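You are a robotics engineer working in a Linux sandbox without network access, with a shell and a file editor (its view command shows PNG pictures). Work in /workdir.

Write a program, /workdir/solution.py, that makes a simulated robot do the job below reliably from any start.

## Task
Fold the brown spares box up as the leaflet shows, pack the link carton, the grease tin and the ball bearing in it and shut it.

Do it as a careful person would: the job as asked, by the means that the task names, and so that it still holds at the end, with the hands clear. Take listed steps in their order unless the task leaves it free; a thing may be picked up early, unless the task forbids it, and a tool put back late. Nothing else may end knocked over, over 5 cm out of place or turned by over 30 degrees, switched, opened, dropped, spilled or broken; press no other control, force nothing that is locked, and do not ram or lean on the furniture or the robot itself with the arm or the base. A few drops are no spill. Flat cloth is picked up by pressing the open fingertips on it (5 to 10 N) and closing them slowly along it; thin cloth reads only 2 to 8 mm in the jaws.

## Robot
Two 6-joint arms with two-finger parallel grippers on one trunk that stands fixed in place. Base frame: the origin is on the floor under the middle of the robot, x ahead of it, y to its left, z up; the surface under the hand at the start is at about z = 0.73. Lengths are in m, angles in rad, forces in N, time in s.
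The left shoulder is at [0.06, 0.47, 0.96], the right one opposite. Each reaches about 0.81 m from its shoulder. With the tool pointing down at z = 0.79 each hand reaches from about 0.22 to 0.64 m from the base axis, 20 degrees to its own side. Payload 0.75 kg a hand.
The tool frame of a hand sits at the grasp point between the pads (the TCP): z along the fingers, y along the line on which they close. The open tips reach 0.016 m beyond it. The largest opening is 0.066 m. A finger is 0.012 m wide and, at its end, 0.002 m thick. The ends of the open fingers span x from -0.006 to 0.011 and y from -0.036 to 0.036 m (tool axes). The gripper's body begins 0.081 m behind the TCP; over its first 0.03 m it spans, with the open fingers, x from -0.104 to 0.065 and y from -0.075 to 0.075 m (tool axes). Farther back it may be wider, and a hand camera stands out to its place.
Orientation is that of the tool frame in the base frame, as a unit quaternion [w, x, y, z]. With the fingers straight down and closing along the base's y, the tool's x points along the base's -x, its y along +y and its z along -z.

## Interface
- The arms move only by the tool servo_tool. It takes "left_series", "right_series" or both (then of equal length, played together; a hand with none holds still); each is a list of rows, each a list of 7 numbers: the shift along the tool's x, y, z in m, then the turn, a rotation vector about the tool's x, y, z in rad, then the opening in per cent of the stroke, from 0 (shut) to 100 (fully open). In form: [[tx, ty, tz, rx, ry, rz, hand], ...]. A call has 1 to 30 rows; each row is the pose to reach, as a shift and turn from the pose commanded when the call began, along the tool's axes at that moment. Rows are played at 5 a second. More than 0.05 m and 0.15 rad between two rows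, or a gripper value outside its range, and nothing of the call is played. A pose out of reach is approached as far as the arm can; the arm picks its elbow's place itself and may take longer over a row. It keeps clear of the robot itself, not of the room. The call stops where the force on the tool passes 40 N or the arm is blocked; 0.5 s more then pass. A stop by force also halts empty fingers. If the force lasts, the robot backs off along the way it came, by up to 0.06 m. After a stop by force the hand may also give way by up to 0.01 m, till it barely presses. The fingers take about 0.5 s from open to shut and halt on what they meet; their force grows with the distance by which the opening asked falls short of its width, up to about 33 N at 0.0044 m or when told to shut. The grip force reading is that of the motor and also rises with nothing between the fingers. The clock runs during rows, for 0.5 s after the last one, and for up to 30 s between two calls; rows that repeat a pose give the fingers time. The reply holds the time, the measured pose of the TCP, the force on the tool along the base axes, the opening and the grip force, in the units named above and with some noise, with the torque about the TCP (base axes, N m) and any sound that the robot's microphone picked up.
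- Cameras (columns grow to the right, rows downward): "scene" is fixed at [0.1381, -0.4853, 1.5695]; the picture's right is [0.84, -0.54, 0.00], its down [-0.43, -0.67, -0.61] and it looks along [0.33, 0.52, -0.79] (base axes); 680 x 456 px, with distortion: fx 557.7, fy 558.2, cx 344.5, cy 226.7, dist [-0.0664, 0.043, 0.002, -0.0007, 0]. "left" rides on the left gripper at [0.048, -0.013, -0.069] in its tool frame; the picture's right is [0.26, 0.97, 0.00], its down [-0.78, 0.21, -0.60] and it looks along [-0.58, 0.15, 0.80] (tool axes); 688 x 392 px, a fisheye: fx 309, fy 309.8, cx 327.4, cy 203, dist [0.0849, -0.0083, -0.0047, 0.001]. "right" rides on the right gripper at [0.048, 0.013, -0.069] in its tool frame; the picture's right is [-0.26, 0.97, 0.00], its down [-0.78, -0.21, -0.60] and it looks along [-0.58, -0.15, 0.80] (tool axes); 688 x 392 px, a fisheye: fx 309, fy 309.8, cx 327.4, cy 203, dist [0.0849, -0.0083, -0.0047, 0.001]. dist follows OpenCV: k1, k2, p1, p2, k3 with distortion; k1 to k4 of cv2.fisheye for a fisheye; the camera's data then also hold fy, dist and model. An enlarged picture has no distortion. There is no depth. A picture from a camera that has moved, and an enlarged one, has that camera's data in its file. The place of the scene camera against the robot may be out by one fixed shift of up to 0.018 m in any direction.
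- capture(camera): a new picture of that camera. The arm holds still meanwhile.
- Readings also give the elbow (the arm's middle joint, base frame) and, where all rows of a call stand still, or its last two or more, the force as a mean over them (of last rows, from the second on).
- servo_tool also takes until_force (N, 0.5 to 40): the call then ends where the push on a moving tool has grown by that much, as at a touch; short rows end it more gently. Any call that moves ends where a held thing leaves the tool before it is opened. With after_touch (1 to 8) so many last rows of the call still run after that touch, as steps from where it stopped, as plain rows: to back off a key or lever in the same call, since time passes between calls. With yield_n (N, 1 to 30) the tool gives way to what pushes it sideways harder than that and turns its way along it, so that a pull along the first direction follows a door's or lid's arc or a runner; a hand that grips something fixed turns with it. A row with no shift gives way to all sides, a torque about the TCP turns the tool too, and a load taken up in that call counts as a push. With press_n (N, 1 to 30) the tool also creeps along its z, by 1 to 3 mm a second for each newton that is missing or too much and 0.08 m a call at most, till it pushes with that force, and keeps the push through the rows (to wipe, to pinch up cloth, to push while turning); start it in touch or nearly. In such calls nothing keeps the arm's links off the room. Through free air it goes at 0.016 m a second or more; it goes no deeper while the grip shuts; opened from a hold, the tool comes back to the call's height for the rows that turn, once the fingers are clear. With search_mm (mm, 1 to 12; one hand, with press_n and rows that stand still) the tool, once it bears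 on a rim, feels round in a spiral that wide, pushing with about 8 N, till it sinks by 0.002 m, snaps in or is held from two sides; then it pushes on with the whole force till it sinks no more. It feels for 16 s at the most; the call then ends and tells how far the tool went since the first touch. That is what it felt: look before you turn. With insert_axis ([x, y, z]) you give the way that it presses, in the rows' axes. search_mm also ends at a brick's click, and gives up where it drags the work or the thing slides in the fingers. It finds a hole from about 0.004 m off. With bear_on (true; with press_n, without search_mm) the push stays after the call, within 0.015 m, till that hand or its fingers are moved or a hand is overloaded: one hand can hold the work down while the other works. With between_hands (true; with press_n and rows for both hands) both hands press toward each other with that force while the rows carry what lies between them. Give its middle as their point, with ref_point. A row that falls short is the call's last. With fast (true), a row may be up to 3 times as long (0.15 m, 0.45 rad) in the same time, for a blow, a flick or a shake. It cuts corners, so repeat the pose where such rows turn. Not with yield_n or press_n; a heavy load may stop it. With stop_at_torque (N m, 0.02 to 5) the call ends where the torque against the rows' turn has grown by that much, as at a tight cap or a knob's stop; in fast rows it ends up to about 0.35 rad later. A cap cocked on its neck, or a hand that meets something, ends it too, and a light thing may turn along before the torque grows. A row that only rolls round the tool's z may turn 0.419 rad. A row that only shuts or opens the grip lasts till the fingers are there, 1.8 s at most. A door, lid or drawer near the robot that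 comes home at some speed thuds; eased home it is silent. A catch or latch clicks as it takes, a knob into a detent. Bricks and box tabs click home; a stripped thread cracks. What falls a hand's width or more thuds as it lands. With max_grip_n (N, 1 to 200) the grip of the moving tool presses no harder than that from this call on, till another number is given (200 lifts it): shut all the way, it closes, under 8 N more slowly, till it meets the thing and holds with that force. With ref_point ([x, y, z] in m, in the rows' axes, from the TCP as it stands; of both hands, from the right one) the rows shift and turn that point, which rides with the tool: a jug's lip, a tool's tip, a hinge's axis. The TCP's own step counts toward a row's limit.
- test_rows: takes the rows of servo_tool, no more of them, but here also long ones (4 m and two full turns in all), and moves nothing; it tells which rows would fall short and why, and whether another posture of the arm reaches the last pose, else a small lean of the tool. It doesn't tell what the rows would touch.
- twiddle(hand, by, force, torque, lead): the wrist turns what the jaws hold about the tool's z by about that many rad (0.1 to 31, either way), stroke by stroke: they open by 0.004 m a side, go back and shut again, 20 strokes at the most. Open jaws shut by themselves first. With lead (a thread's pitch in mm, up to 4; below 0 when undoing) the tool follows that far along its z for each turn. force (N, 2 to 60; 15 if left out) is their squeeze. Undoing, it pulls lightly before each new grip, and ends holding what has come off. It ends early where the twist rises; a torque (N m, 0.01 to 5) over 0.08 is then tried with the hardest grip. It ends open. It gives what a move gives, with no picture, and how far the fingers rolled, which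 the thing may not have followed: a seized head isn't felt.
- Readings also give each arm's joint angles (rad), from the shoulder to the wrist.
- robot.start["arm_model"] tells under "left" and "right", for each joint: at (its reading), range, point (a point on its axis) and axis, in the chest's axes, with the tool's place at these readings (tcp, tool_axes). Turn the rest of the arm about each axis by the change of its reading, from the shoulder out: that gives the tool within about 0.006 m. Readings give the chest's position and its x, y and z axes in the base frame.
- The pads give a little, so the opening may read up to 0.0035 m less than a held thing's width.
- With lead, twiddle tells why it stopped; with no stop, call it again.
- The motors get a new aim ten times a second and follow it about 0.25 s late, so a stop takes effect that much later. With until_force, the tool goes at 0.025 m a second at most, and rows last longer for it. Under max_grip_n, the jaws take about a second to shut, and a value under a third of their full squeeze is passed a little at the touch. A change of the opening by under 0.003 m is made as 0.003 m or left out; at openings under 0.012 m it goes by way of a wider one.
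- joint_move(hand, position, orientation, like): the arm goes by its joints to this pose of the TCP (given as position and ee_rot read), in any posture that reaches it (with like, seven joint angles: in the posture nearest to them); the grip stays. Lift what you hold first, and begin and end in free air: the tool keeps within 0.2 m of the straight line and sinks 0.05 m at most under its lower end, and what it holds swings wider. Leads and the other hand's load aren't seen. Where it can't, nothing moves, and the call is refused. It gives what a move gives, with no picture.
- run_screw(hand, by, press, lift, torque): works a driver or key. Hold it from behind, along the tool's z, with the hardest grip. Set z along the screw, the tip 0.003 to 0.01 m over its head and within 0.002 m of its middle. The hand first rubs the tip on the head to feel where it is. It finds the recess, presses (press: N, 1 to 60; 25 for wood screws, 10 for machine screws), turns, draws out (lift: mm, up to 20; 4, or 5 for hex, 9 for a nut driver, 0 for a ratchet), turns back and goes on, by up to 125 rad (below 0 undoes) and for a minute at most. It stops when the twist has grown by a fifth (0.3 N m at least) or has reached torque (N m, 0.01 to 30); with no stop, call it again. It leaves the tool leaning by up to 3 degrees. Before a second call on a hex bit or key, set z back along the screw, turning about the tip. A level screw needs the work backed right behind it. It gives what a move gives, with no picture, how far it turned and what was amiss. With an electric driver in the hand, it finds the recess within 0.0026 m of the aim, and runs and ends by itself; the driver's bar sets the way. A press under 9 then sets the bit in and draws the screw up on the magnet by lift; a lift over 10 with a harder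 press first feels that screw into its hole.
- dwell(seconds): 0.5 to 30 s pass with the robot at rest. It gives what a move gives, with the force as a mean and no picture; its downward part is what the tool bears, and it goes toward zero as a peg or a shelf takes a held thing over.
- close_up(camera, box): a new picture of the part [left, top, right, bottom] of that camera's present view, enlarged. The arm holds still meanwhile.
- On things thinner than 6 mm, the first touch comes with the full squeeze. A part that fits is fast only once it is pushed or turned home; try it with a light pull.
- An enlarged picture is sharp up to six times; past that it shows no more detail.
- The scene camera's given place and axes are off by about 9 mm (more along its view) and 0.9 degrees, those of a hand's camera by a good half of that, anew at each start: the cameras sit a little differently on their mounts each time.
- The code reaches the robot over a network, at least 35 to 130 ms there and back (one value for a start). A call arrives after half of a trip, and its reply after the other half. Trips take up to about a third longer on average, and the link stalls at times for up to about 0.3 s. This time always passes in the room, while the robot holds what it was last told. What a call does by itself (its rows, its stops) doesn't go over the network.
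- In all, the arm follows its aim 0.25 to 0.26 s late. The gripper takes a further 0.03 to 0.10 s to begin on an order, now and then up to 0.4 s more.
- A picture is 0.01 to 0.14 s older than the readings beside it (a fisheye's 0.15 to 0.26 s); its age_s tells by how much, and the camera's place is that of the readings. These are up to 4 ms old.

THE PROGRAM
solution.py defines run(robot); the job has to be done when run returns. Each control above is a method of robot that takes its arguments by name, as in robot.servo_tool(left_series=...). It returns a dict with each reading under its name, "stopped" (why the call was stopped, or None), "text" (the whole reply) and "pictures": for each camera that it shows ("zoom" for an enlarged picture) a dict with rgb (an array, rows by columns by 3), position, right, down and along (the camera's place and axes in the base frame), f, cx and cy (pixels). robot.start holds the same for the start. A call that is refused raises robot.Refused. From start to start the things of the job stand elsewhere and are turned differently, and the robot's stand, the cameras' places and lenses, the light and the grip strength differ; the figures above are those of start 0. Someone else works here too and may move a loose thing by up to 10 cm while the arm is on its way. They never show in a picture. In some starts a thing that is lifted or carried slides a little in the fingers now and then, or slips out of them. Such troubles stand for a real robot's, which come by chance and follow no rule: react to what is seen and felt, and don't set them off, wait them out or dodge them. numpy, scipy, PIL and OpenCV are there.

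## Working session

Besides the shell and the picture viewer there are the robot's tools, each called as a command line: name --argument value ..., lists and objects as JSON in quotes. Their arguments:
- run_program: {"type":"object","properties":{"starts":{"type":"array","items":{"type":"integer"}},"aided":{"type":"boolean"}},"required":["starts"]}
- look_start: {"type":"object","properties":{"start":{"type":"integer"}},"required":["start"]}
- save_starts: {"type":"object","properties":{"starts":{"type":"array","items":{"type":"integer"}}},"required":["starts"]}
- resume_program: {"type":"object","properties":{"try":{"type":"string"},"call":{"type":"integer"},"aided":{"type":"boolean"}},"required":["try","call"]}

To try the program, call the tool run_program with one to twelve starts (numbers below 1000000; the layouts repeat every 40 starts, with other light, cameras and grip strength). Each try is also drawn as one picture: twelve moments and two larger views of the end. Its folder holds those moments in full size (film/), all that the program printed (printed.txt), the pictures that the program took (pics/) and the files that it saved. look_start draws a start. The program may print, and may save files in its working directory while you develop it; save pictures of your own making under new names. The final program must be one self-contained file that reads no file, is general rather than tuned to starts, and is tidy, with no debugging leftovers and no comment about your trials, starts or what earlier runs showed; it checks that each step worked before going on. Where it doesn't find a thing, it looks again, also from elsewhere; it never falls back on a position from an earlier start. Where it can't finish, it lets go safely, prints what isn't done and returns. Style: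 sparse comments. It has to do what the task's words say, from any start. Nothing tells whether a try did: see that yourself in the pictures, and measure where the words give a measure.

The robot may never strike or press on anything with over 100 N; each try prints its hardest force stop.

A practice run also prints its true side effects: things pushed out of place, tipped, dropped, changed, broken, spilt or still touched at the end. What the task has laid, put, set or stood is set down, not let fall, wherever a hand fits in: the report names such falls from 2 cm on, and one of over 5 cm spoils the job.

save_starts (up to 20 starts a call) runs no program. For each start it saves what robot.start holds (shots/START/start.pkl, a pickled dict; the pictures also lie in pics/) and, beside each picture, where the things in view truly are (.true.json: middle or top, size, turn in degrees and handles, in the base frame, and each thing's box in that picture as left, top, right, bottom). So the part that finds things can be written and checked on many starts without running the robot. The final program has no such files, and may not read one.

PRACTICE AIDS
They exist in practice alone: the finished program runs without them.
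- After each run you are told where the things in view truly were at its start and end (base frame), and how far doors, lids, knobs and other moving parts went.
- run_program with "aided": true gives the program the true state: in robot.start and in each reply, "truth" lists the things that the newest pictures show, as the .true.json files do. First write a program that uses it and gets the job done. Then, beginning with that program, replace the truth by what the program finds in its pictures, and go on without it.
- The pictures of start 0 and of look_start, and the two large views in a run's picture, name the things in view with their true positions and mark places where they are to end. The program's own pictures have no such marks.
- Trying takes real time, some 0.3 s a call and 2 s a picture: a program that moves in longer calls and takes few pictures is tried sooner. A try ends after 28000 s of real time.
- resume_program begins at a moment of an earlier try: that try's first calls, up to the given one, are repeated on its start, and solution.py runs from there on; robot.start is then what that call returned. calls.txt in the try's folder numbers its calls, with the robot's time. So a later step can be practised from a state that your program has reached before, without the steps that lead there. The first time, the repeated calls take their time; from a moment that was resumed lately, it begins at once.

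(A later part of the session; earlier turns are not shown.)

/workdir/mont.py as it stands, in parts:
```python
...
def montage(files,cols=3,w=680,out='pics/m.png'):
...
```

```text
truly, at the start (base frame, m): brown spares box middle [0.444, 0.09, 0.731], turned 4.0 degrees; link carton middle [0.346, -0.167, 0.739], turned 87.0 degrees; brown spares box inside top [0.444, 0.091, 0.733], turned 4.0 degrees; grease tin middle [0.536, -0.216, 0.739], turned 163.0 degrees; ball bearing middle [0.433, -0.198, 0.739], turned -68.0 degrees; brown spares box left side middle [0.338, 0.082, 0.731], turned to 0.0 degrees (shut 90.0, open 0.0); wheel fork middle [0.454, -0.489, 0.751], turned -88.0 degrees; wheel fork middle [0.324, -0.487, 0.751], turned -92.0 degrees; brown spares box left back ear middle [0.33, 0.193, 0.731], turned to 0.0 degrees (shut 90.0, open 0.0); brown spares box left front ear middle [0.346, -0.03, 0.731], turned to -0.0 degrees (shut 90.0, open 0.0); brown spares box back wall middle [0.436, 0.201, 0.731], turned to -0.0 degrees (shut 90.0, open 0.0); brown spares box front wall middle [0.452, -0.022, 0.731], turned to -0.0 degrees (shut 90.0, open 0.0); wheel fork middle [0.454, -0.559, 0.751], turned -93.0 degrees; wheel fork middle [0.324, -0.561, 0.751], turned -87.0 degrees; brown spares box wall top middle [0.455, -0.05, 0.731], turned to -0.0 degrees (shut 90.0, open 0.0); brown spares box inner wall middle [0.457, -0.078, 0.731], turned to 0.0 degrees (shut 90.0, open 0.0)
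truly, at the end (base frame, m): brown spares box middle [0.41, -0.123, 0.731], turned -2.0 degrees; brown spares box inside top [0.41, -0.121, 0.733], turned -2.0 degrees; wheel fork middle [0.324, -0.487, 0.751], turned -92.0 degrees; wheel fork middle [0.324, -0.561, 0.751], turned -87.0 degrees; felt wheel middle [0.372, 0.654, 0.739], turned 90.0 degrees; polish bottle middle [0.45, 0.618, 0.77], turned -90.0 degrees; wheel fork middle [0.454, -0.489, 0.751], turned -88.0 degrees; wheel fork middle [0.454, -0.559, 0.751], turned -93.0 degrees; compound bar middle [0.455, 0.689, 0.766], turned -98.0 degrees; felt wheel middle [0.372, 0.737, 0.739], turned 90.0 degrees; compound bar middle [0.455, 0.757, 0.766], turned -84.0 degrees; brown spares box wall top middle [0.407, -0.206, 0.782], turned to 89.5 degrees (shut 90.0, open 0.0); brown spares box front wall middle [0.407, -0.21, 0.757], turned to 89.4 degrees (shut 90.0, open 0.0); brown spares box inner wall middle [0.407, -0.202, 0.757], turned to 89.7 degrees (shut 90.0, open 0.0); brown spares box lid flap middle [0.407, -0.198, 0.76], turned to 86.9 degrees (shut 90.0, open 0.0); compound bar middle [0.455, 0.825, 0.766], turned -87.0 degrees
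truly, parts that move: brown spares box left side turns from 90 (shut) to 0 (open) degrees: 0 at the start, 0 to 156.8 on the way, 89.3 at the end; brown spares box left back ear turns from 90 (shut) to 0 (open) degrees: 0 at the start, -65.3 to 172 on the way, 89.4 at the end; brown spares box left front ear turns from 90 (shut) to 0 (open) degrees: -0 at the start, -65.3 to 137.7 on the way, 89.6 at the end; brown spares box back wall turns from 90 (shut) to 0 (open) degrees: -0 at the start, -0.2 to 90.5 on the way, 87.5 at the end; brown spares box front wall turns from 90 (shut) to 0 (open) degrees: -0 at the start, -0.1 to 92 on the way, 89.4 at the end; brown spares box wall top turns from 90 (shut) to 0 (open) degrees: -0 at the start, -0 to 107.3 on the way, 89.5 at the end; brown spares box inner wall turns from 90 (shut) to 0 (open) degrees: 0 at the start, 0 to 111 on the way, 89.7 at the end; brown spares box lid flap turns from 90 (shut) to 0 (open) degrees: 0 at the start, 0 to 126.3 on the way, 86.9 at the end
The box is folded, packed and shut.

start 100: the program ran to its end; ended at 1664 s after 729 calls; force stops 0; side effects: none; picture: runs/119_start100/film.png
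truly, at the start (base frame, m): brown spares box middle [0.39, 0.158, 0.731], turned -10.0 degrees; link carton middle [0.448, -0.13, 0.739], turned -144.0 degrees; brown spares box inside top [0.39, 0.16, 0.733], turned -10.0 degrees; grease tin middle [0.343, -0.183, 0.739], turned -11.0 degrees; ball bearing middle [0.312, -0.093, 0.739], turned 134.0 degrees; brown spares box left side middle [0.285, 0.176, 0.731], turned to -0.0 degrees (shut 90.0, open 0.0); brown spares box inner wall middle [0.361, -0.007, 0.731], turned to 0.0 degrees (shut 90.0, open 0.0); brown spares box back wall middle [0.409, 0.268, 0.731], turned to -0.0 degrees (shut 90.0, open 0.0); brown spares box right side middle [0.495, 0.14, 0.731], turned to 0.0 degrees (shut 90.0, open 0.0); brown spares box front wall middle [0.371, 0.048, 0.731], turned to -0.0 degrees (shut 90.0, open 0.0); brown spares box wall top middle [0.366, 0.02, 0.731], turned to -0.0 degrees (shut 90.0, open 0.0); brown spares box left back ear middle [0.304, 0.286, 0.731], turned to 0.0 degrees (shut 90.0, open 0.0); brown spares box right back ear middle [0.514, 0.249, 0.731], turned to 0.0 degrees (shut 90.0, open 0.0); brown spares box left front ear middle [0.266, 0.066, 0.731], turned to -0.0 degrees (shut 90.0, open 0.0); brown spares box right front ear middle [0.476, 0.029, 0.731], turned to -0.0 degrees (shut 90.0, open 0.0); box leaflet middle [0.659, 0.18, 0.873], turned -90.0 degrees
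truly, at the end (base frame, m): brown spares box inside top [0.413, -0.131, 0.733], turned -2.0 degrees; wheel fork middle [0.274, -0.461, 0.751], turned -87.0 degrees; wheel fork middle [0.274, -0.387, 0.751], turned -92.0 degrees; wheel fork middle [0.404, -0.459, 0.751], turned -93.0 degrees; wheel fork middle [0.404, -0.389, 0.751], turned -88.0 degrees; brown spares box wall top middle [0.41, -0.216, 0.782], turned to 80.4 degrees (shut 90.0, open 0.0); brown spares box front wall middle [0.41, -0.219, 0.757], turned to 89.5 degrees (shut 90.0, open 0.0); brown spares box inner wall middle [0.41, -0.212, 0.758], turned to 98.7 degrees (shut 90.0, open 0.0); skate leaflet middle [0.629, -0.71, 0.863], turned -90.0 degrees
truly, parts that move: brown spares box left side turns from 90 (shut) to 0 (open) degrees: -0 at the start, -0 to 156.2 on the way, 89.6 at the end; brown spares box inner wall turns from 90 (shut) to 0 (open) degrees: 0 at the start, 0 to 117.9 on the way, 98.7 at the end; brown spares box back wall turns from 90 (shut) to 0 (open) degrees: -0 at the start, -0.9 to 90.5 on the way, 88 at the end; brown spares box right side turns from 90 (shut) to 0 (open) degrees: 0 at the start, 0 to 158.5 on the way, 89.5 at the end; brown spares box front wall turns from 90 (shut) to 0 (open) degrees: -0 at the start, -0.1 to 92.5 on the way, 89.5 at the end; brown spares box wall top turns from 90 (shut) to 0 (open) degrees: -0 at the start, -0 to 105.3 on the way, 80.4 at the end; brown spares box left back ear turns from 90 (shut) to 0 (open) degrees: 0 at the start, -63.2 to 172 on the way, 90.1 at the end; brown spares box right back ear turns from 90 (shut) to 0 (open) degrees: 0 at the start, -70.3 to 172 on the way, 90.8 at the end
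The box is folded, packed and shut.

start 109: the program ran to its end; ended at 1552 s after 688 calls; force stops 0; side effects: none; picture: runs/119_start109/film.png
truly, at the start (base frame, m): brown spares box middle [0.369, 0.122, 0.731], turned -13.0 degrees; link carton middle [0.433, -0.162, 0.739], turned 0.0 degrees; brown spares box inside top [0.37, 0.124, 0.733], turned -13.0 degrees; grease tin middle [0.458, -0.253, 0.739], turned -142.0 degrees; ball bearing middle [0.336, -0.222, 0.739], turned -155.0 degrees; brown spares box left front ear middle [0.241, 0.036, 0.731], turned to -0.0 degrees (shut 90.0, open 0.0); brown spares box left side middle [0.265, 0.145, 0.731], turned to -0.0 degrees (shut 90.0, open 0.0); brown spares box front wall middle [0.345, 0.013, 0.731], turned to -0.0 degrees (shut 90.0, open 0.0); wheel fork middle [0.404, -0.439, 0.751], turned -88.0 degrees; brown spares box wall top middle [0.338, -0.015, 0.731], turned to -0.0 degrees (shut 90.0, open 0.0); brown spares box inner wall middle [0.332, -0.042, 0.731], turned to 0.0 degrees (shut 90.0, open 0.0); brown spares box left back ear middle [0.29, 0.254, 0.731], turned to 0.0 degrees (shut 90.0, open 0.0); wheel fork middle [0.274, -0.437, 0.751], turned -92.0 degrees; brown spares box right front ear middle [0.448, -0.011, 0.731], turned to -0.0 degrees (shut 90.0, open 0.0); wheel fork middle [0.404, -0.509, 0.751], turned -93.0 degrees; brown spares box back wall middle [0.394, 0.231, 0.731], turned to -0.0 degrees (shut 90.0, open 0.0)
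truly, at the end (base frame, m): brown spares box inside top [0.401, -0.126, 0.733], turned -2.0 degrees; wheel fork middle [0.274, -0.511, 0.751], turned -87.0 degrees; wheel fork middle [0.274, -0.437, 0.751], turned -92.0 degrees; wheel fork middle [0.404, -0.509, 0.751], turned -93.0 degrees; polish bottle middle [0.4, 0.668, 0.77], turned -90.0 degrees; wheel fork middle [0.404, -0.439, 0.751], turned -88.0 degrees; brown spares box wall top middle [0.397, -0.212, 0.782], turned to 85.6 degrees (shut 90.0, open 0.0); brown spares box front wall middle [0.397, -0.215, 0.757], turned to 89.4 degrees (shut 90.0, open 0.0); brown spares box inner wall middle [0.397, -0.208, 0.757], turned to 93.6 degrees (shut 90.0, open 0.0); brown spares box lid flap middle [0.397, -0.203, 0.757], turned to 86.1 degrees (shut 90.0, open 0.0)
truly, parts that move: brown spares box left front ear turns from 90 (shut) to 0 (open) degrees: -0 at the start, -69.2 to 137 on the way, 89.6 at the end; brown spares box left side turns from 90 (shut) to 0 (open) degrees: -0 at the start, -0 to 158 on the way, 89.5 at the end; brown spares box front wall turns from 90 (shut) to 0 (open) degrees: -0 at the start, -0.1 to 92.2 on the way, 89.4 at the end; brown spares box wall top turns from 90 (shut) to 0 (open) degrees: -0 at the start, -0 to 103.1 on the way, 85.6 at the end; brown spares box inner wall turns from 90 (shut) to 0 (open) degrees: 0 at the start, 0 to 110.8 on the way, 93.6 at the end; brown spares box left back ear turns from 90 (shut) to 0 (open) degrees: 0 at the start, -69.1 to 172 on the way, 89.6 at the end; brown spares box right front ear turns from 90 (shut) to 0 (open) degrees: -0 at the start, -71.2 to 139.3 on the way, 89.6 at the end; brown spares box back wall turns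 from 90 (shut) to 0 (open) degrees: -0 at the start, -0.4 to 90.5 on the way, 87.6 at the end
The box is folded, packed and shut.

start 116: the program ran to its end; ended at 2576 s after 1576 calls; force stops 0; side effects: none; picture: runs/119_start116/film.png
truly, at the start (base frame, m): brown spares box middle [0.42, 0.016, 0.731], turned 22.0 degrees; link carton middle [0.519, -0.215, 0.739], turned -89.0 degrees; brown spares box inside top [0.42, 0.018, 0.733], turned 22.0 degrees; grease tin middle [0.533, -0.309, 0.739], turned -151.0 degrees; ball bearing middle [0.417, -0.232, 0.739], turned -21.0 degrees; brown spares box back wall middle [0.379, 0.12, 0.731], turned to -0.0 degrees (shut 90.0, open 0.0); brown spares box left back ear middle [0.28, 0.079, 0.731], turned to 0.0 degrees (shut 90.0, open 0.0); brown spares box left side middle [0.321, -0.024, 0.731], turned to 0.0 degrees (shut 90.0, open 0.0); brown spares box lid middle [0.339, 0.219, 0.731], turned to 0.0 degrees (shut 90.0, open 0.0); brown spares box left lid wing middle [0.248, 0.186, 0.731], turned to 0.0 degrees (shut 90.0, open 0.0); brown spares box right back ear middle [0.477, 0.159, 0.731], turned to 0.0 degrees (shut 90.0, open 0.0); brown spares box right side middle [0.519, 0.056, 0.731], turned to -0.0 degrees (shut 90.0, open 0.0); brown spares box front wall middle [0.462, -0.088, 0.731], turned to -0.0 degrees (shut 90.0, open 0.0); brown spares box left front ear middle [0.364, -0.128, 0.731], turned to -0.0 degrees (shut 90.0, open 0.0); box leaflet middle [0.653, 0.067, 0.873], turned -88.0 degrees; brown spares box right lid wing middle [0.427, 0.258, 0.731], turned to 0.0 degrees (shut 90.0, open 0.0)
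truly, at the end (base frame, m): brown spares box middle [0.406, -0.036, 0.731], turned 0.0 degrees; link carton middle [0.519, -0.215, 0.739], turned -89.0 degrees; brown spares box inside top [0.406, -0.035, 0.733], turned 0.0 degrees; grease tin middle [0.373, -0.059, 0.742], turned -152.0 degrees; ball bearing middle [0.368, -0.24, 0.739], turned -16.0 degrees; wheel fork middle [0.274, -0.487, 0.751], turned -92.0 degrees; wheel fork middle [0.274, -0.561, 0.751], turned -87.0 degrees; polish bottle middle [0.4, 0.618, 0.77], turned -90.0 degrees; felt wheel middle [0.322, 0.654, 0.739], turned 90.0 degrees; wheel fork middle [0.404, -0.489, 0.751], turned -88.0 degrees; wheel fork middle [0.404, -0.559, 0.751], turned -93.0 degrees; compound bar middle [0.405, 0.689, 0.766], turned -98.0 degrees; felt wheel middle [0.322, 0.737, 0.739], turned 90.0 degrees; compound bar middle [0.405, 0.757, 0.766], turned -84.0 degrees; brown spares box lid flap middle [0.406, 0.284, 0.732], turned to 0.1 degrees (shut 90.0, open 0.0); compound bar middle [0.405, 0.825, 0.766], turned -87.0 degrees
truly, parts that move: brown spares box back wall turns from 90 (shut) to 0 (open) degrees: -0 at the start, -0.1 to -0 on the way, 0 at the end; brown spares box left back ear turns from 90 (shut) to 0 (open) degrees: 0 at the start, -60.8 to 172 on the way, 89.9 at the end; brown spares box left side turns from 90 (shut) to 0 (open) degrees: 0 at the start, 0 to 155.4 on the way, 90.1 at the end; brown spares box lid turns from 90 (shut) to 0 (open) degrees: 0 at the start, 0 to 0 on the way, -0 at the end; brown spares box left lid wing turns from 90 (shut) to 0 (open) degrees: 0 at the start, 0 to 0.1 on the way, 0.1 at the end; brown spares box right back ear turns from 90 (shut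) to 0 (open) degrees: 0 at the start, -73 to 172 on the way, 90.6 at the end; brown spares box right side turns from 90 (shut) to 0 (open) degrees: -0 at the start, -0 to 159.2 on the way, 89.5 at the end; brown spares box front wall turns from 90 (shut) to 0 (open) degrees: -0 at the start, -0.1 to 92.4 on the way, 89.4 at the end
Stopped: could not pack all three things. Not done: packing it, shutting it.

start 121: the program ran to its end; ended at 1458 s after 674 calls; force stops 0; side effects: none; picture: runs/119_start121/film.png
truly, at the start (base frame, m): brown spares box middle [0.433, 0.145, 0.731], turned -10.0 degrees; link carton middle [0.551, -0.076, 0.739], turned -150.0 degrees; brown spares box inside top [0.434, 0.147, 0.733], turned -10.0 degrees; grease tin middle [0.52, -0.209, 0.739], turned -54.0 degrees; ball bearing middle [0.391, -0.121, 0.739], turned 62.0 degrees; brown spares box left side middle [0.329, 0.164, 0.731], turned to -0.0 degrees (shut 90.0, open 0.0); brown spares box left front ear middle [0.309, 0.054, 0.731], turned to -0.0 degrees (shut 90.0, open 0.0); brown spares box front wall middle [0.413, 0.035, 0.731], turned to -0.0 degrees (shut 90.0, open 0.0); brown spares box wall top middle [0.408, 0.007, 0.731], turned to -0.0 degrees (shut 90.0, open 0.0); brown spares box inner wall middle [0.403, -0.02, 0.731], turned to 0.0 degrees (shut 90.0, open 0.0); brown spares box left back ear middle [0.349, 0.274, 0.731], turned to 0.0 degrees (shut 90.0, open 0.0); brown spares box back wall middle [0.453, 0.255, 0.731], turned to -0.0 degrees (shut 90.0, open 0.0); brown spares box right side middle [0.538, 0.126, 0.731], turned to -0.0 degrees (shut 90.0, open 0.0); brown spares box right front ear middle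 [0.518, 0.015, 0.731], turned to -0.0 degrees (shut 90.0, open 0.0); brown spares box right back ear middle [0.558, 0.236, 0.731], turned to 0.0 degrees (shut 90.0, open 0.0); brown spares box left lid wing middle [0.378, 0.38, 0.731], turned to 0.0 degrees (shut 90.0, open 0.0)
truly, at the end (base frame, m): brown spares box inside top [0.417, -0.128, 0.733], turned -1.0 degrees; wheel fork middle [0.324, -0.461, 0.751], turned -87.0 degrees; wheel fork middle [0.324, -0.387, 0.751], turned -92.0 degrees; wheel fork middle [0.454, -0.459, 0.751], turned -93.0 degrees; wheel fork middle [0.454, -0.389, 0.751], turned -88.0 degrees; polish bottle middle [0.45, 0.718, 0.77], turned -90.0 degrees; felt wheel middle [0.372, 0.754, 0.739], turned 90.0 degrees; compound bar middle [0.455, 0.789, 0.766], turned -98.0 degrees; brown spares box wall top middle [0.416, -0.213, 0.782], turned to 81.9 degrees (shut 90.0, open 0.0); brown spares box front wall middle [0.416, -0.217, 0.757], turned to 89.5 degrees (shut 90.0, open 0.0); brown spares box inner wall middle [0.416, -0.21, 0.758], turned to 97.2 degrees (shut 90.0, open 0.0); felt wheel middle [0.372, 0.837, 0.739], turned 90.0 degrees; compound bar middle [0.455, 0.857, 0.766], turned -84.0 degrees
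truly, parts that move: brown spares box left side turns from 90 (shut) to 0 (open) degrees: -0 at the start, -0 to 154.6 on the way, 89.5 at the end; brown spares box left front ear turns from 90 (shut) to 0 (open) degrees: -0 at the start, -58 to 138.4 on the way, 89.6 at the end; brown spares box front wall turns from 90 (shut) to 0 (open) degrees: -0 at the start, -0.1 to 92.5 on the way, 89.5 at the end; brown spares box wall top turns from 90 (shut) to 0 (open) degrees: -0 at the start, -0 to 104.6 on the way, 81.9 at the end; brown spares box inner wall turns from 90 (shut) to 0 (open) degrees: 0 at the start, 0 to 114.7 on the way, 97.2 at the end; brown spares box left back ear turns from 90 (shut) to 0 (open) degrees: 0 at the start, -58 to 172 on the way, 90.2 at the end; brown spares box back wall turns from 90 (shut) to 0 (open) degrees: -0 at the start, -0.9 to 90.5 on the way, 87.7 at the end; brown spares box right side turns from 90 (shut) to 0 (open) degrees: -0 at the start, -0 to 158.8 on the way, 89.5 at the end
The box is folded, packed and shut.

start 122: the program ran to its end; ended at 1716 s after 807 calls; force stops 0; side effects: none; picture: runs/119_start122/film.png
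truly, at the start (base frame, m): brown spares box middle [0.466, 0.181, 0.731], turned 1.0 degrees; link carton middle [0.613, -0.127, 0.739], turned -173.0 degrees; brown spares box inside top [0.466, 0.183, 0.733], turned 1.0 degrees; grease tin middle [0.521, -0.08, 0.739], turned -31.0 degrees; ball bearing middle [0.438, -0.13, 0.739], turned 100.0 degrees; brown spares box left side middle [0.359, 0.18, 0.731], turned to -0.0 degrees (shut 90.0, open 0.0); brown spares box left front ear middle [0.361, 0.067, 0.731], turned to -0.0 degrees (shut 90.0, open 0.0); brown spares box left back ear middle [0.358, 0.291, 0.731], turned to 0.0 degrees (shut 90.0, open 0.0); brown spares box front wall middle [0.468, 0.069, 0.731], turned to -0.0 degrees (shut 90.0, open 0.0); brown spares box back wall middle [0.465, 0.293, 0.731], turned to -0.0 degrees (shut 90.0, open 0.0); brown spares box wall top middle [0.468, 0.041, 0.731], turned to -0.0 degrees (shut 90.0, open 0.0); brown spares box inner wall middle [0.468, 0.013, 0.731], turned to 0.0 degrees (shut 90.0, open 0.0); brown spares box right side middle [0.573, 0.182, 0.731], turned to -0.0 degrees (shut 90.0, open 0.0); brown spares box right front ear middle [0.574, 0.07, 0.731], turned to -0.0 degrees (shut 90.0, open 0.0); brown spares box right back ear middle [0.571, 0.294, 0.731], turned to 0.0 degrees (shut 90.0, open 0.0); brown spares box left lid wing middle [0.367, 0.401, 0.731], turned to 0.0 degrees (shut 90.0, open 0.0)
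truly, at the end (base frame, m): brown spares box inside top [0.426, -0.143, 0.733], turned -1.0 degrees; wheel fork middle [0.374, -0.461, 0.751], turned -87.0 degrees; wheel fork middle [0.374, -0.387, 0.751], turned -92.0 degrees; wheel fork middle [0.504, -0.459, 0.751], turned -93.0 degrees; felt wheel middle [0.422, 0.754, 0.739], turned 90.0 degrees; polish bottle middle [0.5, 0.718, 0.77], turned -90.0 degrees; wheel fork middle [0.504, -0.389, 0.751], turned -88.0 degrees; brown spares box wall top middle [0.424, -0.228, 0.782], turned to 83.9 degrees (shut 90.0, open 0.0); brown spares box front wall middle [0.424, -0.232, 0.757], turned to 89.5 degrees (shut 90.0, open 0.0); brown spares box inner wall middle [0.424, -0.224, 0.758], turned to 95.3 degrees (shut 90.0, open 0.0); compound bar middle [0.505, 0.789, 0.766], turned -98.0 degrees; felt wheel middle [0.422, 0.837, 0.739], turned 90.0 degrees
truly, parts that move: brown spares box left side turns from 90 (shut) to 0 (open) degrees: -0 at the start, -0 to 158 on the way, 89.5 at the end; brown spares box left front ear turns from 90 (shut) to 0 (open) degrees: -0 at the start, -69.1 to 138.8 on the way, 89.6 at the end; brown spares box left back ear turns from 90 (shut) to 0 (open) degrees: 0 at the start, -69 to 172 on the way, 89.4 at the end; brown spares box front wall turns from 90 (shut) to 0 (open) degrees: -0 at the start, -0.1 to 92 on the way, 89.5 at the end; brown spares box back wall turns from 90 (shut) to 0 (open) degrees: -0 at the start, -0.1 to 90.5 on the way, 87.4 at the end; brown spares box wall top turns from 90 (shut) to 0 (open) degrees: -0 at the start, -0 to 100.9 on the way, 83.9 at the end; brown spares box inner wall turns from 90 (shut) to 0 (open) degrees: 0 at the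 start, -0.1 to 113 on the way, 95.3 at the end; brown spares box right side turns from 90 (shut) to 0 (open) degrees: -0 at the start, -0 to 159.1 on the way, 89.5 at the end
The box is folded, packed and shut.
```

```bash
cd /workdir; cat dev/things.py; for r in 119_start87 119_start116; do ls runs/$r/pics | tail -40 | tr '\n' ' '; echo; done; sed -n '440,560p' runs/119_start87/calls.txt | cut -c1-90
```

```text
def top_view(cam, image, x, y, height):
    """An image as it would lie on a level plane, at the points of a grid, and where the camera sees that plane."""
    uv = cam.project(np.stack([*np.meshgrid(x, y, indexing='ij'), np.full((len(x), len(y)), TABLE + height)], -1))
    return sample(image.astype(np.float32), uv), in_picture(cam, uv) & (sample(cam.hidden.astype(np.float32), uv) < 0.5)


def outlines(mask):
    return cv2.findContours(np.ascontiguousarray(mask, np.uint8), cv2.RETR_EXTERNAL, cv2.CHAIN_APPROX_SIMPLE)[0]


def filled(mask):
    mask = cv2.morphologyEx(np.ascontiguousarray(mask, np.uint8), cv2.MORPH_CLOSE, np.ones((3, 3)))
    return cv2.drawContours(mask, outlines(mask), -1, 1, cv2.FILLED)


def mean_over(image, area, weights=1):
    return cv2.filter2D(image.astype(np.float32), -1, (area * weights / area.sum()).astype(np.float32))


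def peak(score, x, y, least):
    i, j = np.unravel_index(score.argmax(), score.shape)
    return planar(x[i], y[j], 0) if score[i, j] > least else None


def find_bearing(cam, x, y):
    """Two bright rings with a dark one between them."""
    a, b, v = chroma(cam.rgb)
    grey = top_view(cam, np.clip(1.5 - np.hypot(a - 0.03, b) / 0.2, 0, 1), x, y, HEIGHT)[0]
    light, shown = top_view(cam, np.log(cam.rgb.mean(2) + 20), x, y, HEIGHT)
    r = np.hypot(*np.mgrid[-23:24, -23:24])
    ring = (r > 10) & (r < 23.2)
    steel = cv2.GaussianBlur(((r < 13) | (r > 20.3)).astype(np.float32), (0, 0), 1)
    steel -= steel[ring].mean()
    spread = np.sqrt(np.maximum(mean_over(light**2, ring) - mean_over(light, ring) ** 2, 0) + 0.003)
    score = mean_over(light, ring, steel) / spread / steel[ring].std()
    return peak(score * (mean_over(shown, ring) > 0.85) * (mean_over(grey, ring) > 0.4), x, y, 0.55)


def find_tin(cam, x, y):
    """A round rim about a green band, with print in the middle."""
    top, shown = top_view(cam, np.log(cam.rgb + 20), x, y, HEIGHT)
    gx, gy = np.gradient(cv2.GaussianBlur(top, (0, 0), 1), axis=(0, 1))
    steep = (gx**2 + gy**2).sum(-1) + 0.015**2
    u, v = np.mgrid[-27:28, -27:28]
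    r, phi = np.hypot(u, v), np.arctan2(v, u)
    rim = np.abs(r - 26) < 1
    score = mean_over((gx**2 - gy**2).sum(-1) / steep, rim, np.cos(2 * phi))
    score += mean_over(2 * (gx * gy).sum(-1) / steep, rim, np.sin(2 * phi))
    green = mean_over(top[..., 1] > top[..., 0] + 0.02, np.abs(r - 22) < 2) > 0.8
    printed = mean_over(np.sqrt(steep), r < 15) > 0.025
    return peak(score * green * printed * (mean_over(shown, rim) > 0.85), x, y, 0.62)


def find_carton(cam, x, y):
    """A yellow patch of the right size, perhaps with glare on it."""
    a, b, v = chroma(cam.rgb)
    table = card_mask(cam)[1] & ~cam.hidden
    a0, b0, v0 = (np.median(c[table]) for c in (a, b, v)) if table.any() else (-0.2, -0.2, 100)
    yellow = (b0 - b) * (a > min(a0 + 0.15, -0.02)) * (v > 0.2 * v0)
    glare = (a > min(a0 + 0.15, -0.01)) & (v > min(1.3 * v0, 215))
    plain = top_view(cam, yellow > 0.28, x, y, HEIGHT)[0]
    best, size = (6, None), np.array(THINGS[CARTON]['size']) * 1000
    for mask in [yellow > level for level in (0.28, 0.35, 0.45, 0.63)] + [(yellow > 0.28) | glare]:
        foot, top = (filled(np.multiply(*top_view(cam, mask, x, y, height)).T > 0.5) for height in (0.002, HEIGHT))
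        for outline in outlines(foot & top):
            (i, j), (length, width), yaw = cv2.minAreaRect(outline)
            miss = np.abs(np.sort([length, width])[::-1] + 1 - size).max()
            boxy = cv2.contourArea(outline) > 0.84 * length * width
            if miss < best[0] and boxy and plain[tuple(outline[:, 0].T)].mean() > 0.2:
                best = (miss, planar(x[0] + i / 1000, y[0] + j / 1000, yaw + 90 * (length < width)))
    return best[1]


def find_thing(cam, name, near, right):
    """Where a thing lies on the table, if the picture shows all of it."""
    find = {BEARING: find_bearing, TIN: find_tin, CARTON: find_carton}[name]
    return find(cam, np.arange(near - 0.03, near + 0.5, 0.001), np.arange(right - 0.03, 0.3, 0.001))
925_right.json 925_right.png 934_right.json 934_right.png 937_left.json 937_left.png 938_right.json 938_right.png 941_right.json 941_right.png 943_right.json 943_right.png 945_right.json 945_right.png 946_right.json 946_right.png 954_right.json 954_right.png 956_right.json 956_right.png 957_right.json 957_right.png 966_right.json 966_right.png 968_right.json 968_right.png 969_right.json 969_right.png 978_right.json 978_right.png 980_right.json 980_right.png 981_right.json 981_right.png 989_right.json 989_right.png 991_right.json 991_right.png 992_right.json 992_right.png 
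921_right.json 921_right.png 922_right.json 922_right.png 932_right.json 932_right.png 934_right.json 934_right.png 935_right.json 935_right.png 944_right.json 944_right.png 946_right.json 946_right.png 947_right.json 947_right.png 956_right.json 956_right.png 958_right.json 958_right.png 959_right.json 959_right.png 969_right.json 969_right.png 971_right.json 971_right.png 972_right.json 972_right.png 982_right.json 982_right.png 984_right.json 984_right.png 985_right.json 985_right.png 993_right.json 993_right.png 996_left.json 996_left.png 997_right.json 997_right.png 
440 991.5 s servo_tool
441 995.4 s servo_tool
442 995.4 s capture
443 995.5 s capture
444 999.0 s servo_tool
445 1003.9 s servo_tool
446 1004.6 s servo_tool
447 1005.8 s servo_tool
448 1007.6 s servo_tool
449 1011.5 s servo_tool
450 1013.3 s servo_tool
451 1014.3 s servo_tool
452 1018.7 s servo_tool
453 1022.5 s servo_tool
454 1022.6 s capture
455 1022.7 s capture
456 1026.2 s servo_tool
457 1031.4 s servo_tool
458 1032.2 s servo_tool
459 1033.4 s servo_tool
460 1035.0 s servo_tool
461 1036.0 s servo_tool
462 1040.0 s servo_tool
463 1040.8 s servo_tool
464 1041.6 s servo_tool
465 1042.4 s servo_tool
466 1043.8 s servo_tool
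467 1045.3 s servo_tool
468 1046.9 s servo_tool
469 1047.9 s servo_tool
470 1049.7 s servo_tool
471 1051.3 s servo_tool
472 1052.3 s servo_tool
473 1056.7 s servo_tool
474 1061.8 s servo_tool
475 1065.6 s servo_tool
476 1065.7 s capture
477 1065.8 s capture
478 1069.2 s servo_tool
479 1073.3 s servo_tool
480 1073.4 s capture
481 1075.0 s servo_tool
482 1075.1 s capture
483 1080.1 s servo_tool
484 1080.2 s capture
485 1080.3 s capture
486 1081.2 s servo_tool
487 1082.1 s servo_tool
488 1082.8 s servo_tool
489 1084.2 s servo_tool
490 1086.2 s servo_tool
491 1088.8 s servo_tool
492 1091.6 s servo_tool
493 1093.0 s servo_tool
494 1094.6 s servo_tool
495 1095.8 s servo_tool
496 1097.2 s servo_tool
497 1102.0 s servo_tool
498 1105.8 s servo_tool
499 1105.9 s capture
500 1106.0 s capture
501 1109.4 s servo_tool
502 1113.5 s servo_tool
503 1113.6 s capture
504 1115.2 s servo_tool
505 1115.3 s capture
506 1118.4 s servo_tool
507 1118.5 s capture
508 1118.7 s capture
509 1120.4 s servo_tool
510 1121.2 s servo_tool
511 1121.9 s servo_tool
512 1123.1 s servo_tool
513 1124.1 s servo_tool
514 1126.9 s servo_tool
515 1128.3 s servo_tool
516 1131.1 s servo_tool
517 1131.2 s capture
518 1134.2 s servo_tool
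519 1134.3 s capture
520 1134.5 s capture
521 1135.8 s servo_tool
522 1136.6 s servo_tool
523 1137.3 s servo_tool
524 1138.5 s servo_tool
525 1139.5 s servo_tool
526 1142.3 s servo_tool
527 1143.7 s servo_tool
528 1147.9 s servo_tool
529 1148.0 s capture
530 1151.1 s servo_tool
531 1151.1 s capture
532 1151.3 s capture
533 1153.0 s servo_tool
534 1153.8 s servo_tool
535 1155.0 s servo_tool
536 1155.9 s servo_tool
537 1158.7 s servo_tool
538 1160.1 s servo_tool
539 1162.9 s servo_tool
540 1163.0 s capture
541 1166.1 s servo_tool
542 1166.2 s capture
543 1166.3 s capture
544 1167.6 s servo_tool
545 1168.4 s servo_tool
546 1169.6 s servo_tool
547 1170.6 s servo_tool
548 1173.4 s servo_tool
549 1174.8 s servo_tool
550 1179.0 s servo_tool
551 1179.1 s capture
552 1182.1 s servo_tool
553 1182.2 s capture
554 1182.5 s capture
555 1184.2 s servo_tool
556 1185.0 s servo_tool
557 1186.1 s servo_tool
558 1187.1 s servo_tool
559 1189.9 s servo_tool
560 1191.3 s servo_tool
```

View /workdir/runs/119_start87/film.png

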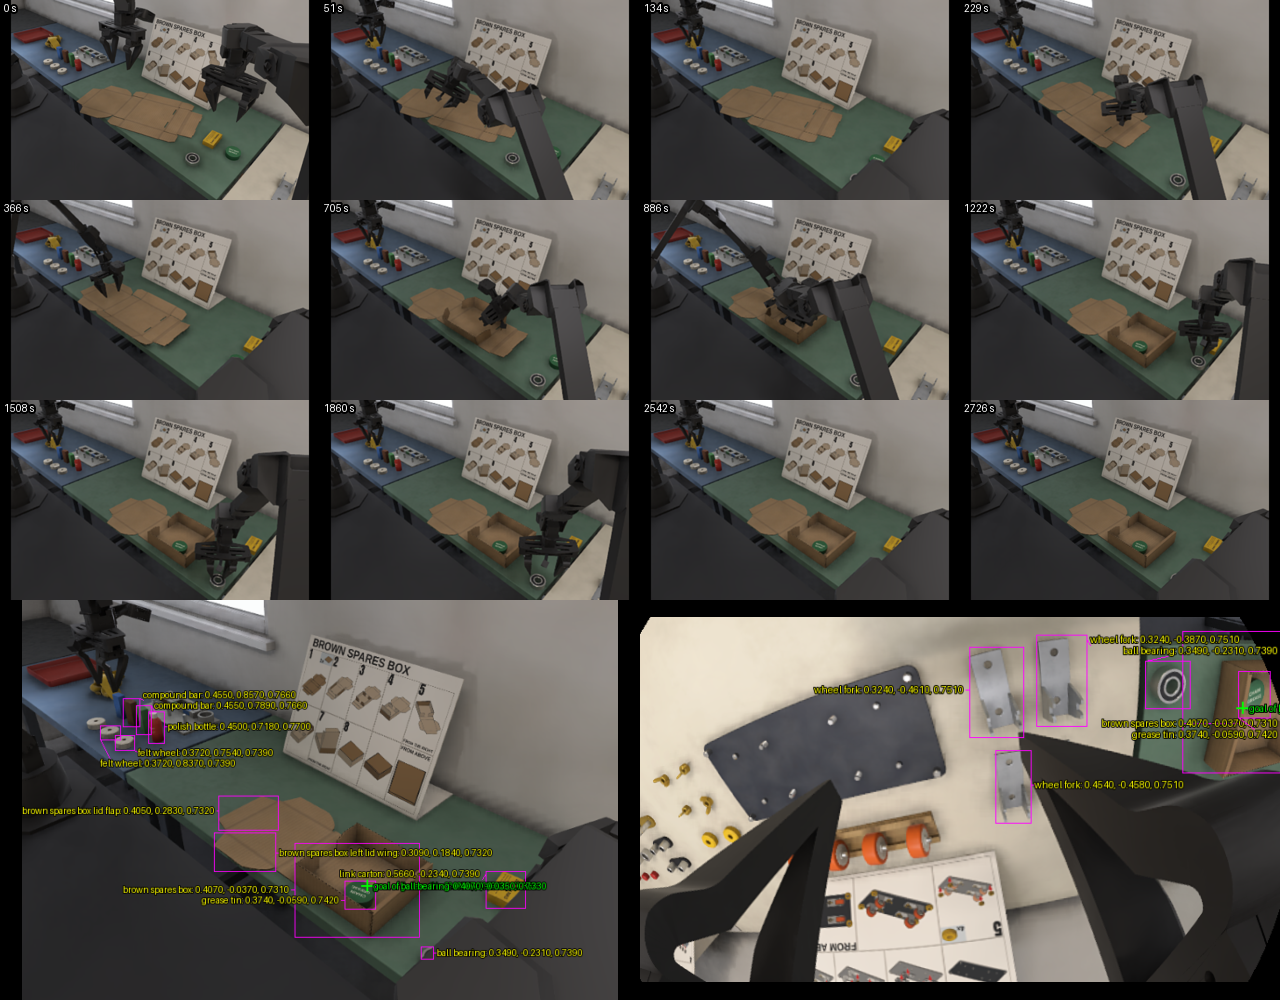

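```bash
cd /workdir; cat mont.py; ls runs/119_start87/pics | grep png | awk -F_ '$1>=440 && $1<=545' | tr '\n' ' '; python3 -c "
from mont import montage
import glob
fs=[f for f in sorted(glob.glob('runs/119_start87/pics/*right.png'), key=lambda s:int(s.split('/')[-1].split('_')[0])) if 476<=int(f.split('/')[-1].split('_')[0])<=532]
print([f.split('/')[-1] for f in fs]); montage(fs[:16],4,340)"; grep -n "THINGS = " -A6 solution.py; cat dev/eyes.py
```

```text
import sys,cv2,numpy as np,glob
def montage(files,cols=3,w=680,out='pics/m.png'):
    ims=[]
    for f in files:
        i=cv2.imread(f) if isinstance(f,str) else f
        i=cv2.resize(i,(w,int(i.shape[0]*w/i.shape[1])),interpolation=cv2.INTER_AREA)
        if isinstance(f,str): cv2.putText(i,f.split('/')[-1][:-4],(4,16),0,0.5,(0,255,255),1)
        ims.append(i)
    rows=[]
    for r in range(0,len(ims),cols):
        row=ims[r:r+cols]; h=max(i.shape[0] for i in row)
        row=[np.pad(i,((0,h-i.shape[0]),(0,0),(0,0))) for i in row]
        row+= [np.zeros((h,w,3),np.uint8)]*(cols-len(row))
        rows.append(np.hstack(row))
    cv2.imwrite(out,np.vstack(rows))
if __name__=='__main__':
    run=sorted(glob.glob(f'runs/*{sys.argv[1]}_start*'))[-1] if sys.argv[1]!='-' else sorted(glob.glob('runs/*'))[-1]
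    fs=sorted(f for f in glob.glob(run+'/pics/*.png') if not f.split('/')[-1].startswith('000'))
    sel=sys.argv[2] if len(sys.argv)>2 else ':'
    cols=int(sys.argv[3]) if len(sys.argv)>3 else 3
    w=int(sys.argv[4]) if len(sys.argv)>4 else 600
    if len(sys.argv)>5: fs=[f for f in fs if sys.argv[5] in f.split('/')[-1]]
    fs=eval(f'fs[{sel}]') if ':' in sel else [fs[int(i)] for i in sel.split(',')]
    montage(fs,cols,w)
465_left.png 466_right.png 487_left.png 488_right.png 491_right.png 495_left.png 496_right.png 507_left.png 508_right.png 530_left.png 531_right.png 534_right.png 536_right.png 538_right.png 539_right.png ['488_right.png', '491_right.png', '496_right.png', '508_right.png', '531_right.png']
184:THINGS = {TIN: dict(size=(0.052, 0.052), grip=16, spot=(-34, -22)),
185-          BEARING: dict(size=(0.047, 0.047), grip=20, spot=(35, -23)),
186-          CARTON: dict(size=(0.072, 0.042), grip=13, spot=(0, 38))}
187-
188-
189-MOUNT = {h: frame(Rot.from_matrix([[0.2565 * k, -0.7755, -0.5769], [0.9665, 0.2059 * k, 0.1529 * k],
190-                                   [0.0, -0.5968, 0.8024]]).as_matrix(), (0.0477, -0.0126 * k, -0.0697))
def table_edges(cams):
    """How far the table top reaches toward the robot (x) and to its right (y)."""
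    x, y = np.arange(0.2, 0.62, 0.004), np.arange(-0.42, 0.2, 0.004)
    P = np.stack([*np.meshgrid(x, y, indexing='ij'), np.full((len(x), len(y)), TABLE)], -1)
    top = seen = 0
    for cam in cams:
        card, table = card_mask(cam)
        uv = cam.project(P)
        shown = in_picture(cam, uv) & (sample((cam.hidden | card).astype(np.float32), uv) < 0.5)
        top, seen = top + shown * sample(table.astype(np.float32), uv), seen + shown
    right = np.argmax(top[x > 0.38].sum(0) > 0.3 * seen[x > 0.38].sum(0) + 5)
    near = np.argmax(top[:, right + 3:].sum(1) > 0.6 * seen[:, right + 3:].sum(1) + 5)
    return x[near], y[right]


class Eyes(Hands):
    def watch(self, focus, hands):
        """Pictures of the box from both ends, and from different sides of its middle."""
        target = np.clip(apply(self.box, [0, focus / 1000, 0.02]), [0.37, -0.14, 0], [0.46, 0.24, 1])
        rows = {}
        for h in hands:
            arm, k = self.arms[h], 1 if h == 'left' else -1
            aside = -0.085 if len(hands) == 1 else -0.15 if k * target[1] < 0 else -0.01
            up = self.above(h, arm.goal, 0.13)
            arm.trim = np.zeros(6)
            if arm.adrift:
                self.move(h, up)
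                self.anchor(h)
            rows[h] = [(up, None, None), (watch_pose(arm, target, [aside, 0.22 * k, 0.25]), STROKE, None)]
        self.play(rows, step=0.035, turn=0.12, hold=1)
        for h in hands:
            if stride(self.arms[h].pose(), self.arms[h].goal, 0.008, 0.03) > 1:
                self.note(f'    DRIFT {h} {((self.arms[h].pose() - self.arms[h].goal)[:3, 3] * 1000).round()}')
                self.anchor(h)
        cams = [self.hand_picture(h) for h in hands]
        if len(hands) == 2:
            self.play({h: [(PARK[h], STROKE, None)] for h in hands}, step=0.04, turn=0.12)
        return cams

    def look(self, focus=0, hands=HANDS, loose=None):
        """Brings the box's place and angles up to date, with what the last step should have done as a second guess."""
        guesses = [self.angles] + [{**self.angles, **self.hoped}] * bool(self.hoped)
        self.hoped = {}
        for aim in (focus, focus + 40, focus - 60, focus + 100):
            box, angles, fit = fit_box(self.watch(aim, hands), self.box, guesses, loose or self.loose)
            self.note(f'    fit {fit:.2f}')
            if fit > 0.78:
                near = stride(box, self.box, 0.04, 0.2) < 1
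                self.box, self.angles = box, angles
                if self.holder:
                    self.holder = (*self.holder[:2], inv(self.arms[self.holder[0]].pose()) @ box)
                if near:
                    return
        raise Trouble('the box is not to be seen')
```

View /workdir/pics/m.png

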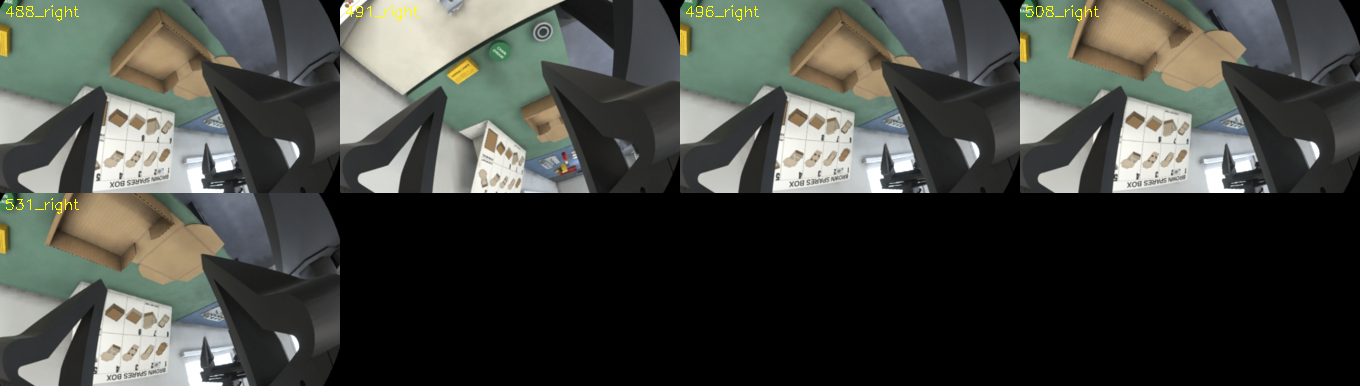

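```bash
cd /workdir; python3 -c "
from mont import montage
import glob
n=lambda s:int(s.split('/')[-1].split('_')[0])
fs=[f for f in sorted(glob.glob('runs/119_start87/pics/*right.png'), key=n) if 534<=n(f)<=640]
print([n(f) for f in fs]); montage(fs[:20],4,344)"
```

```text
[534, 536, 538, 539, 555, 558, 560, 562, 563, 572, 574, 575, 584, 586, 587, 596, 598, 599, 607, 609, 610, 618, 620, 621, 629, 631, 632]
```

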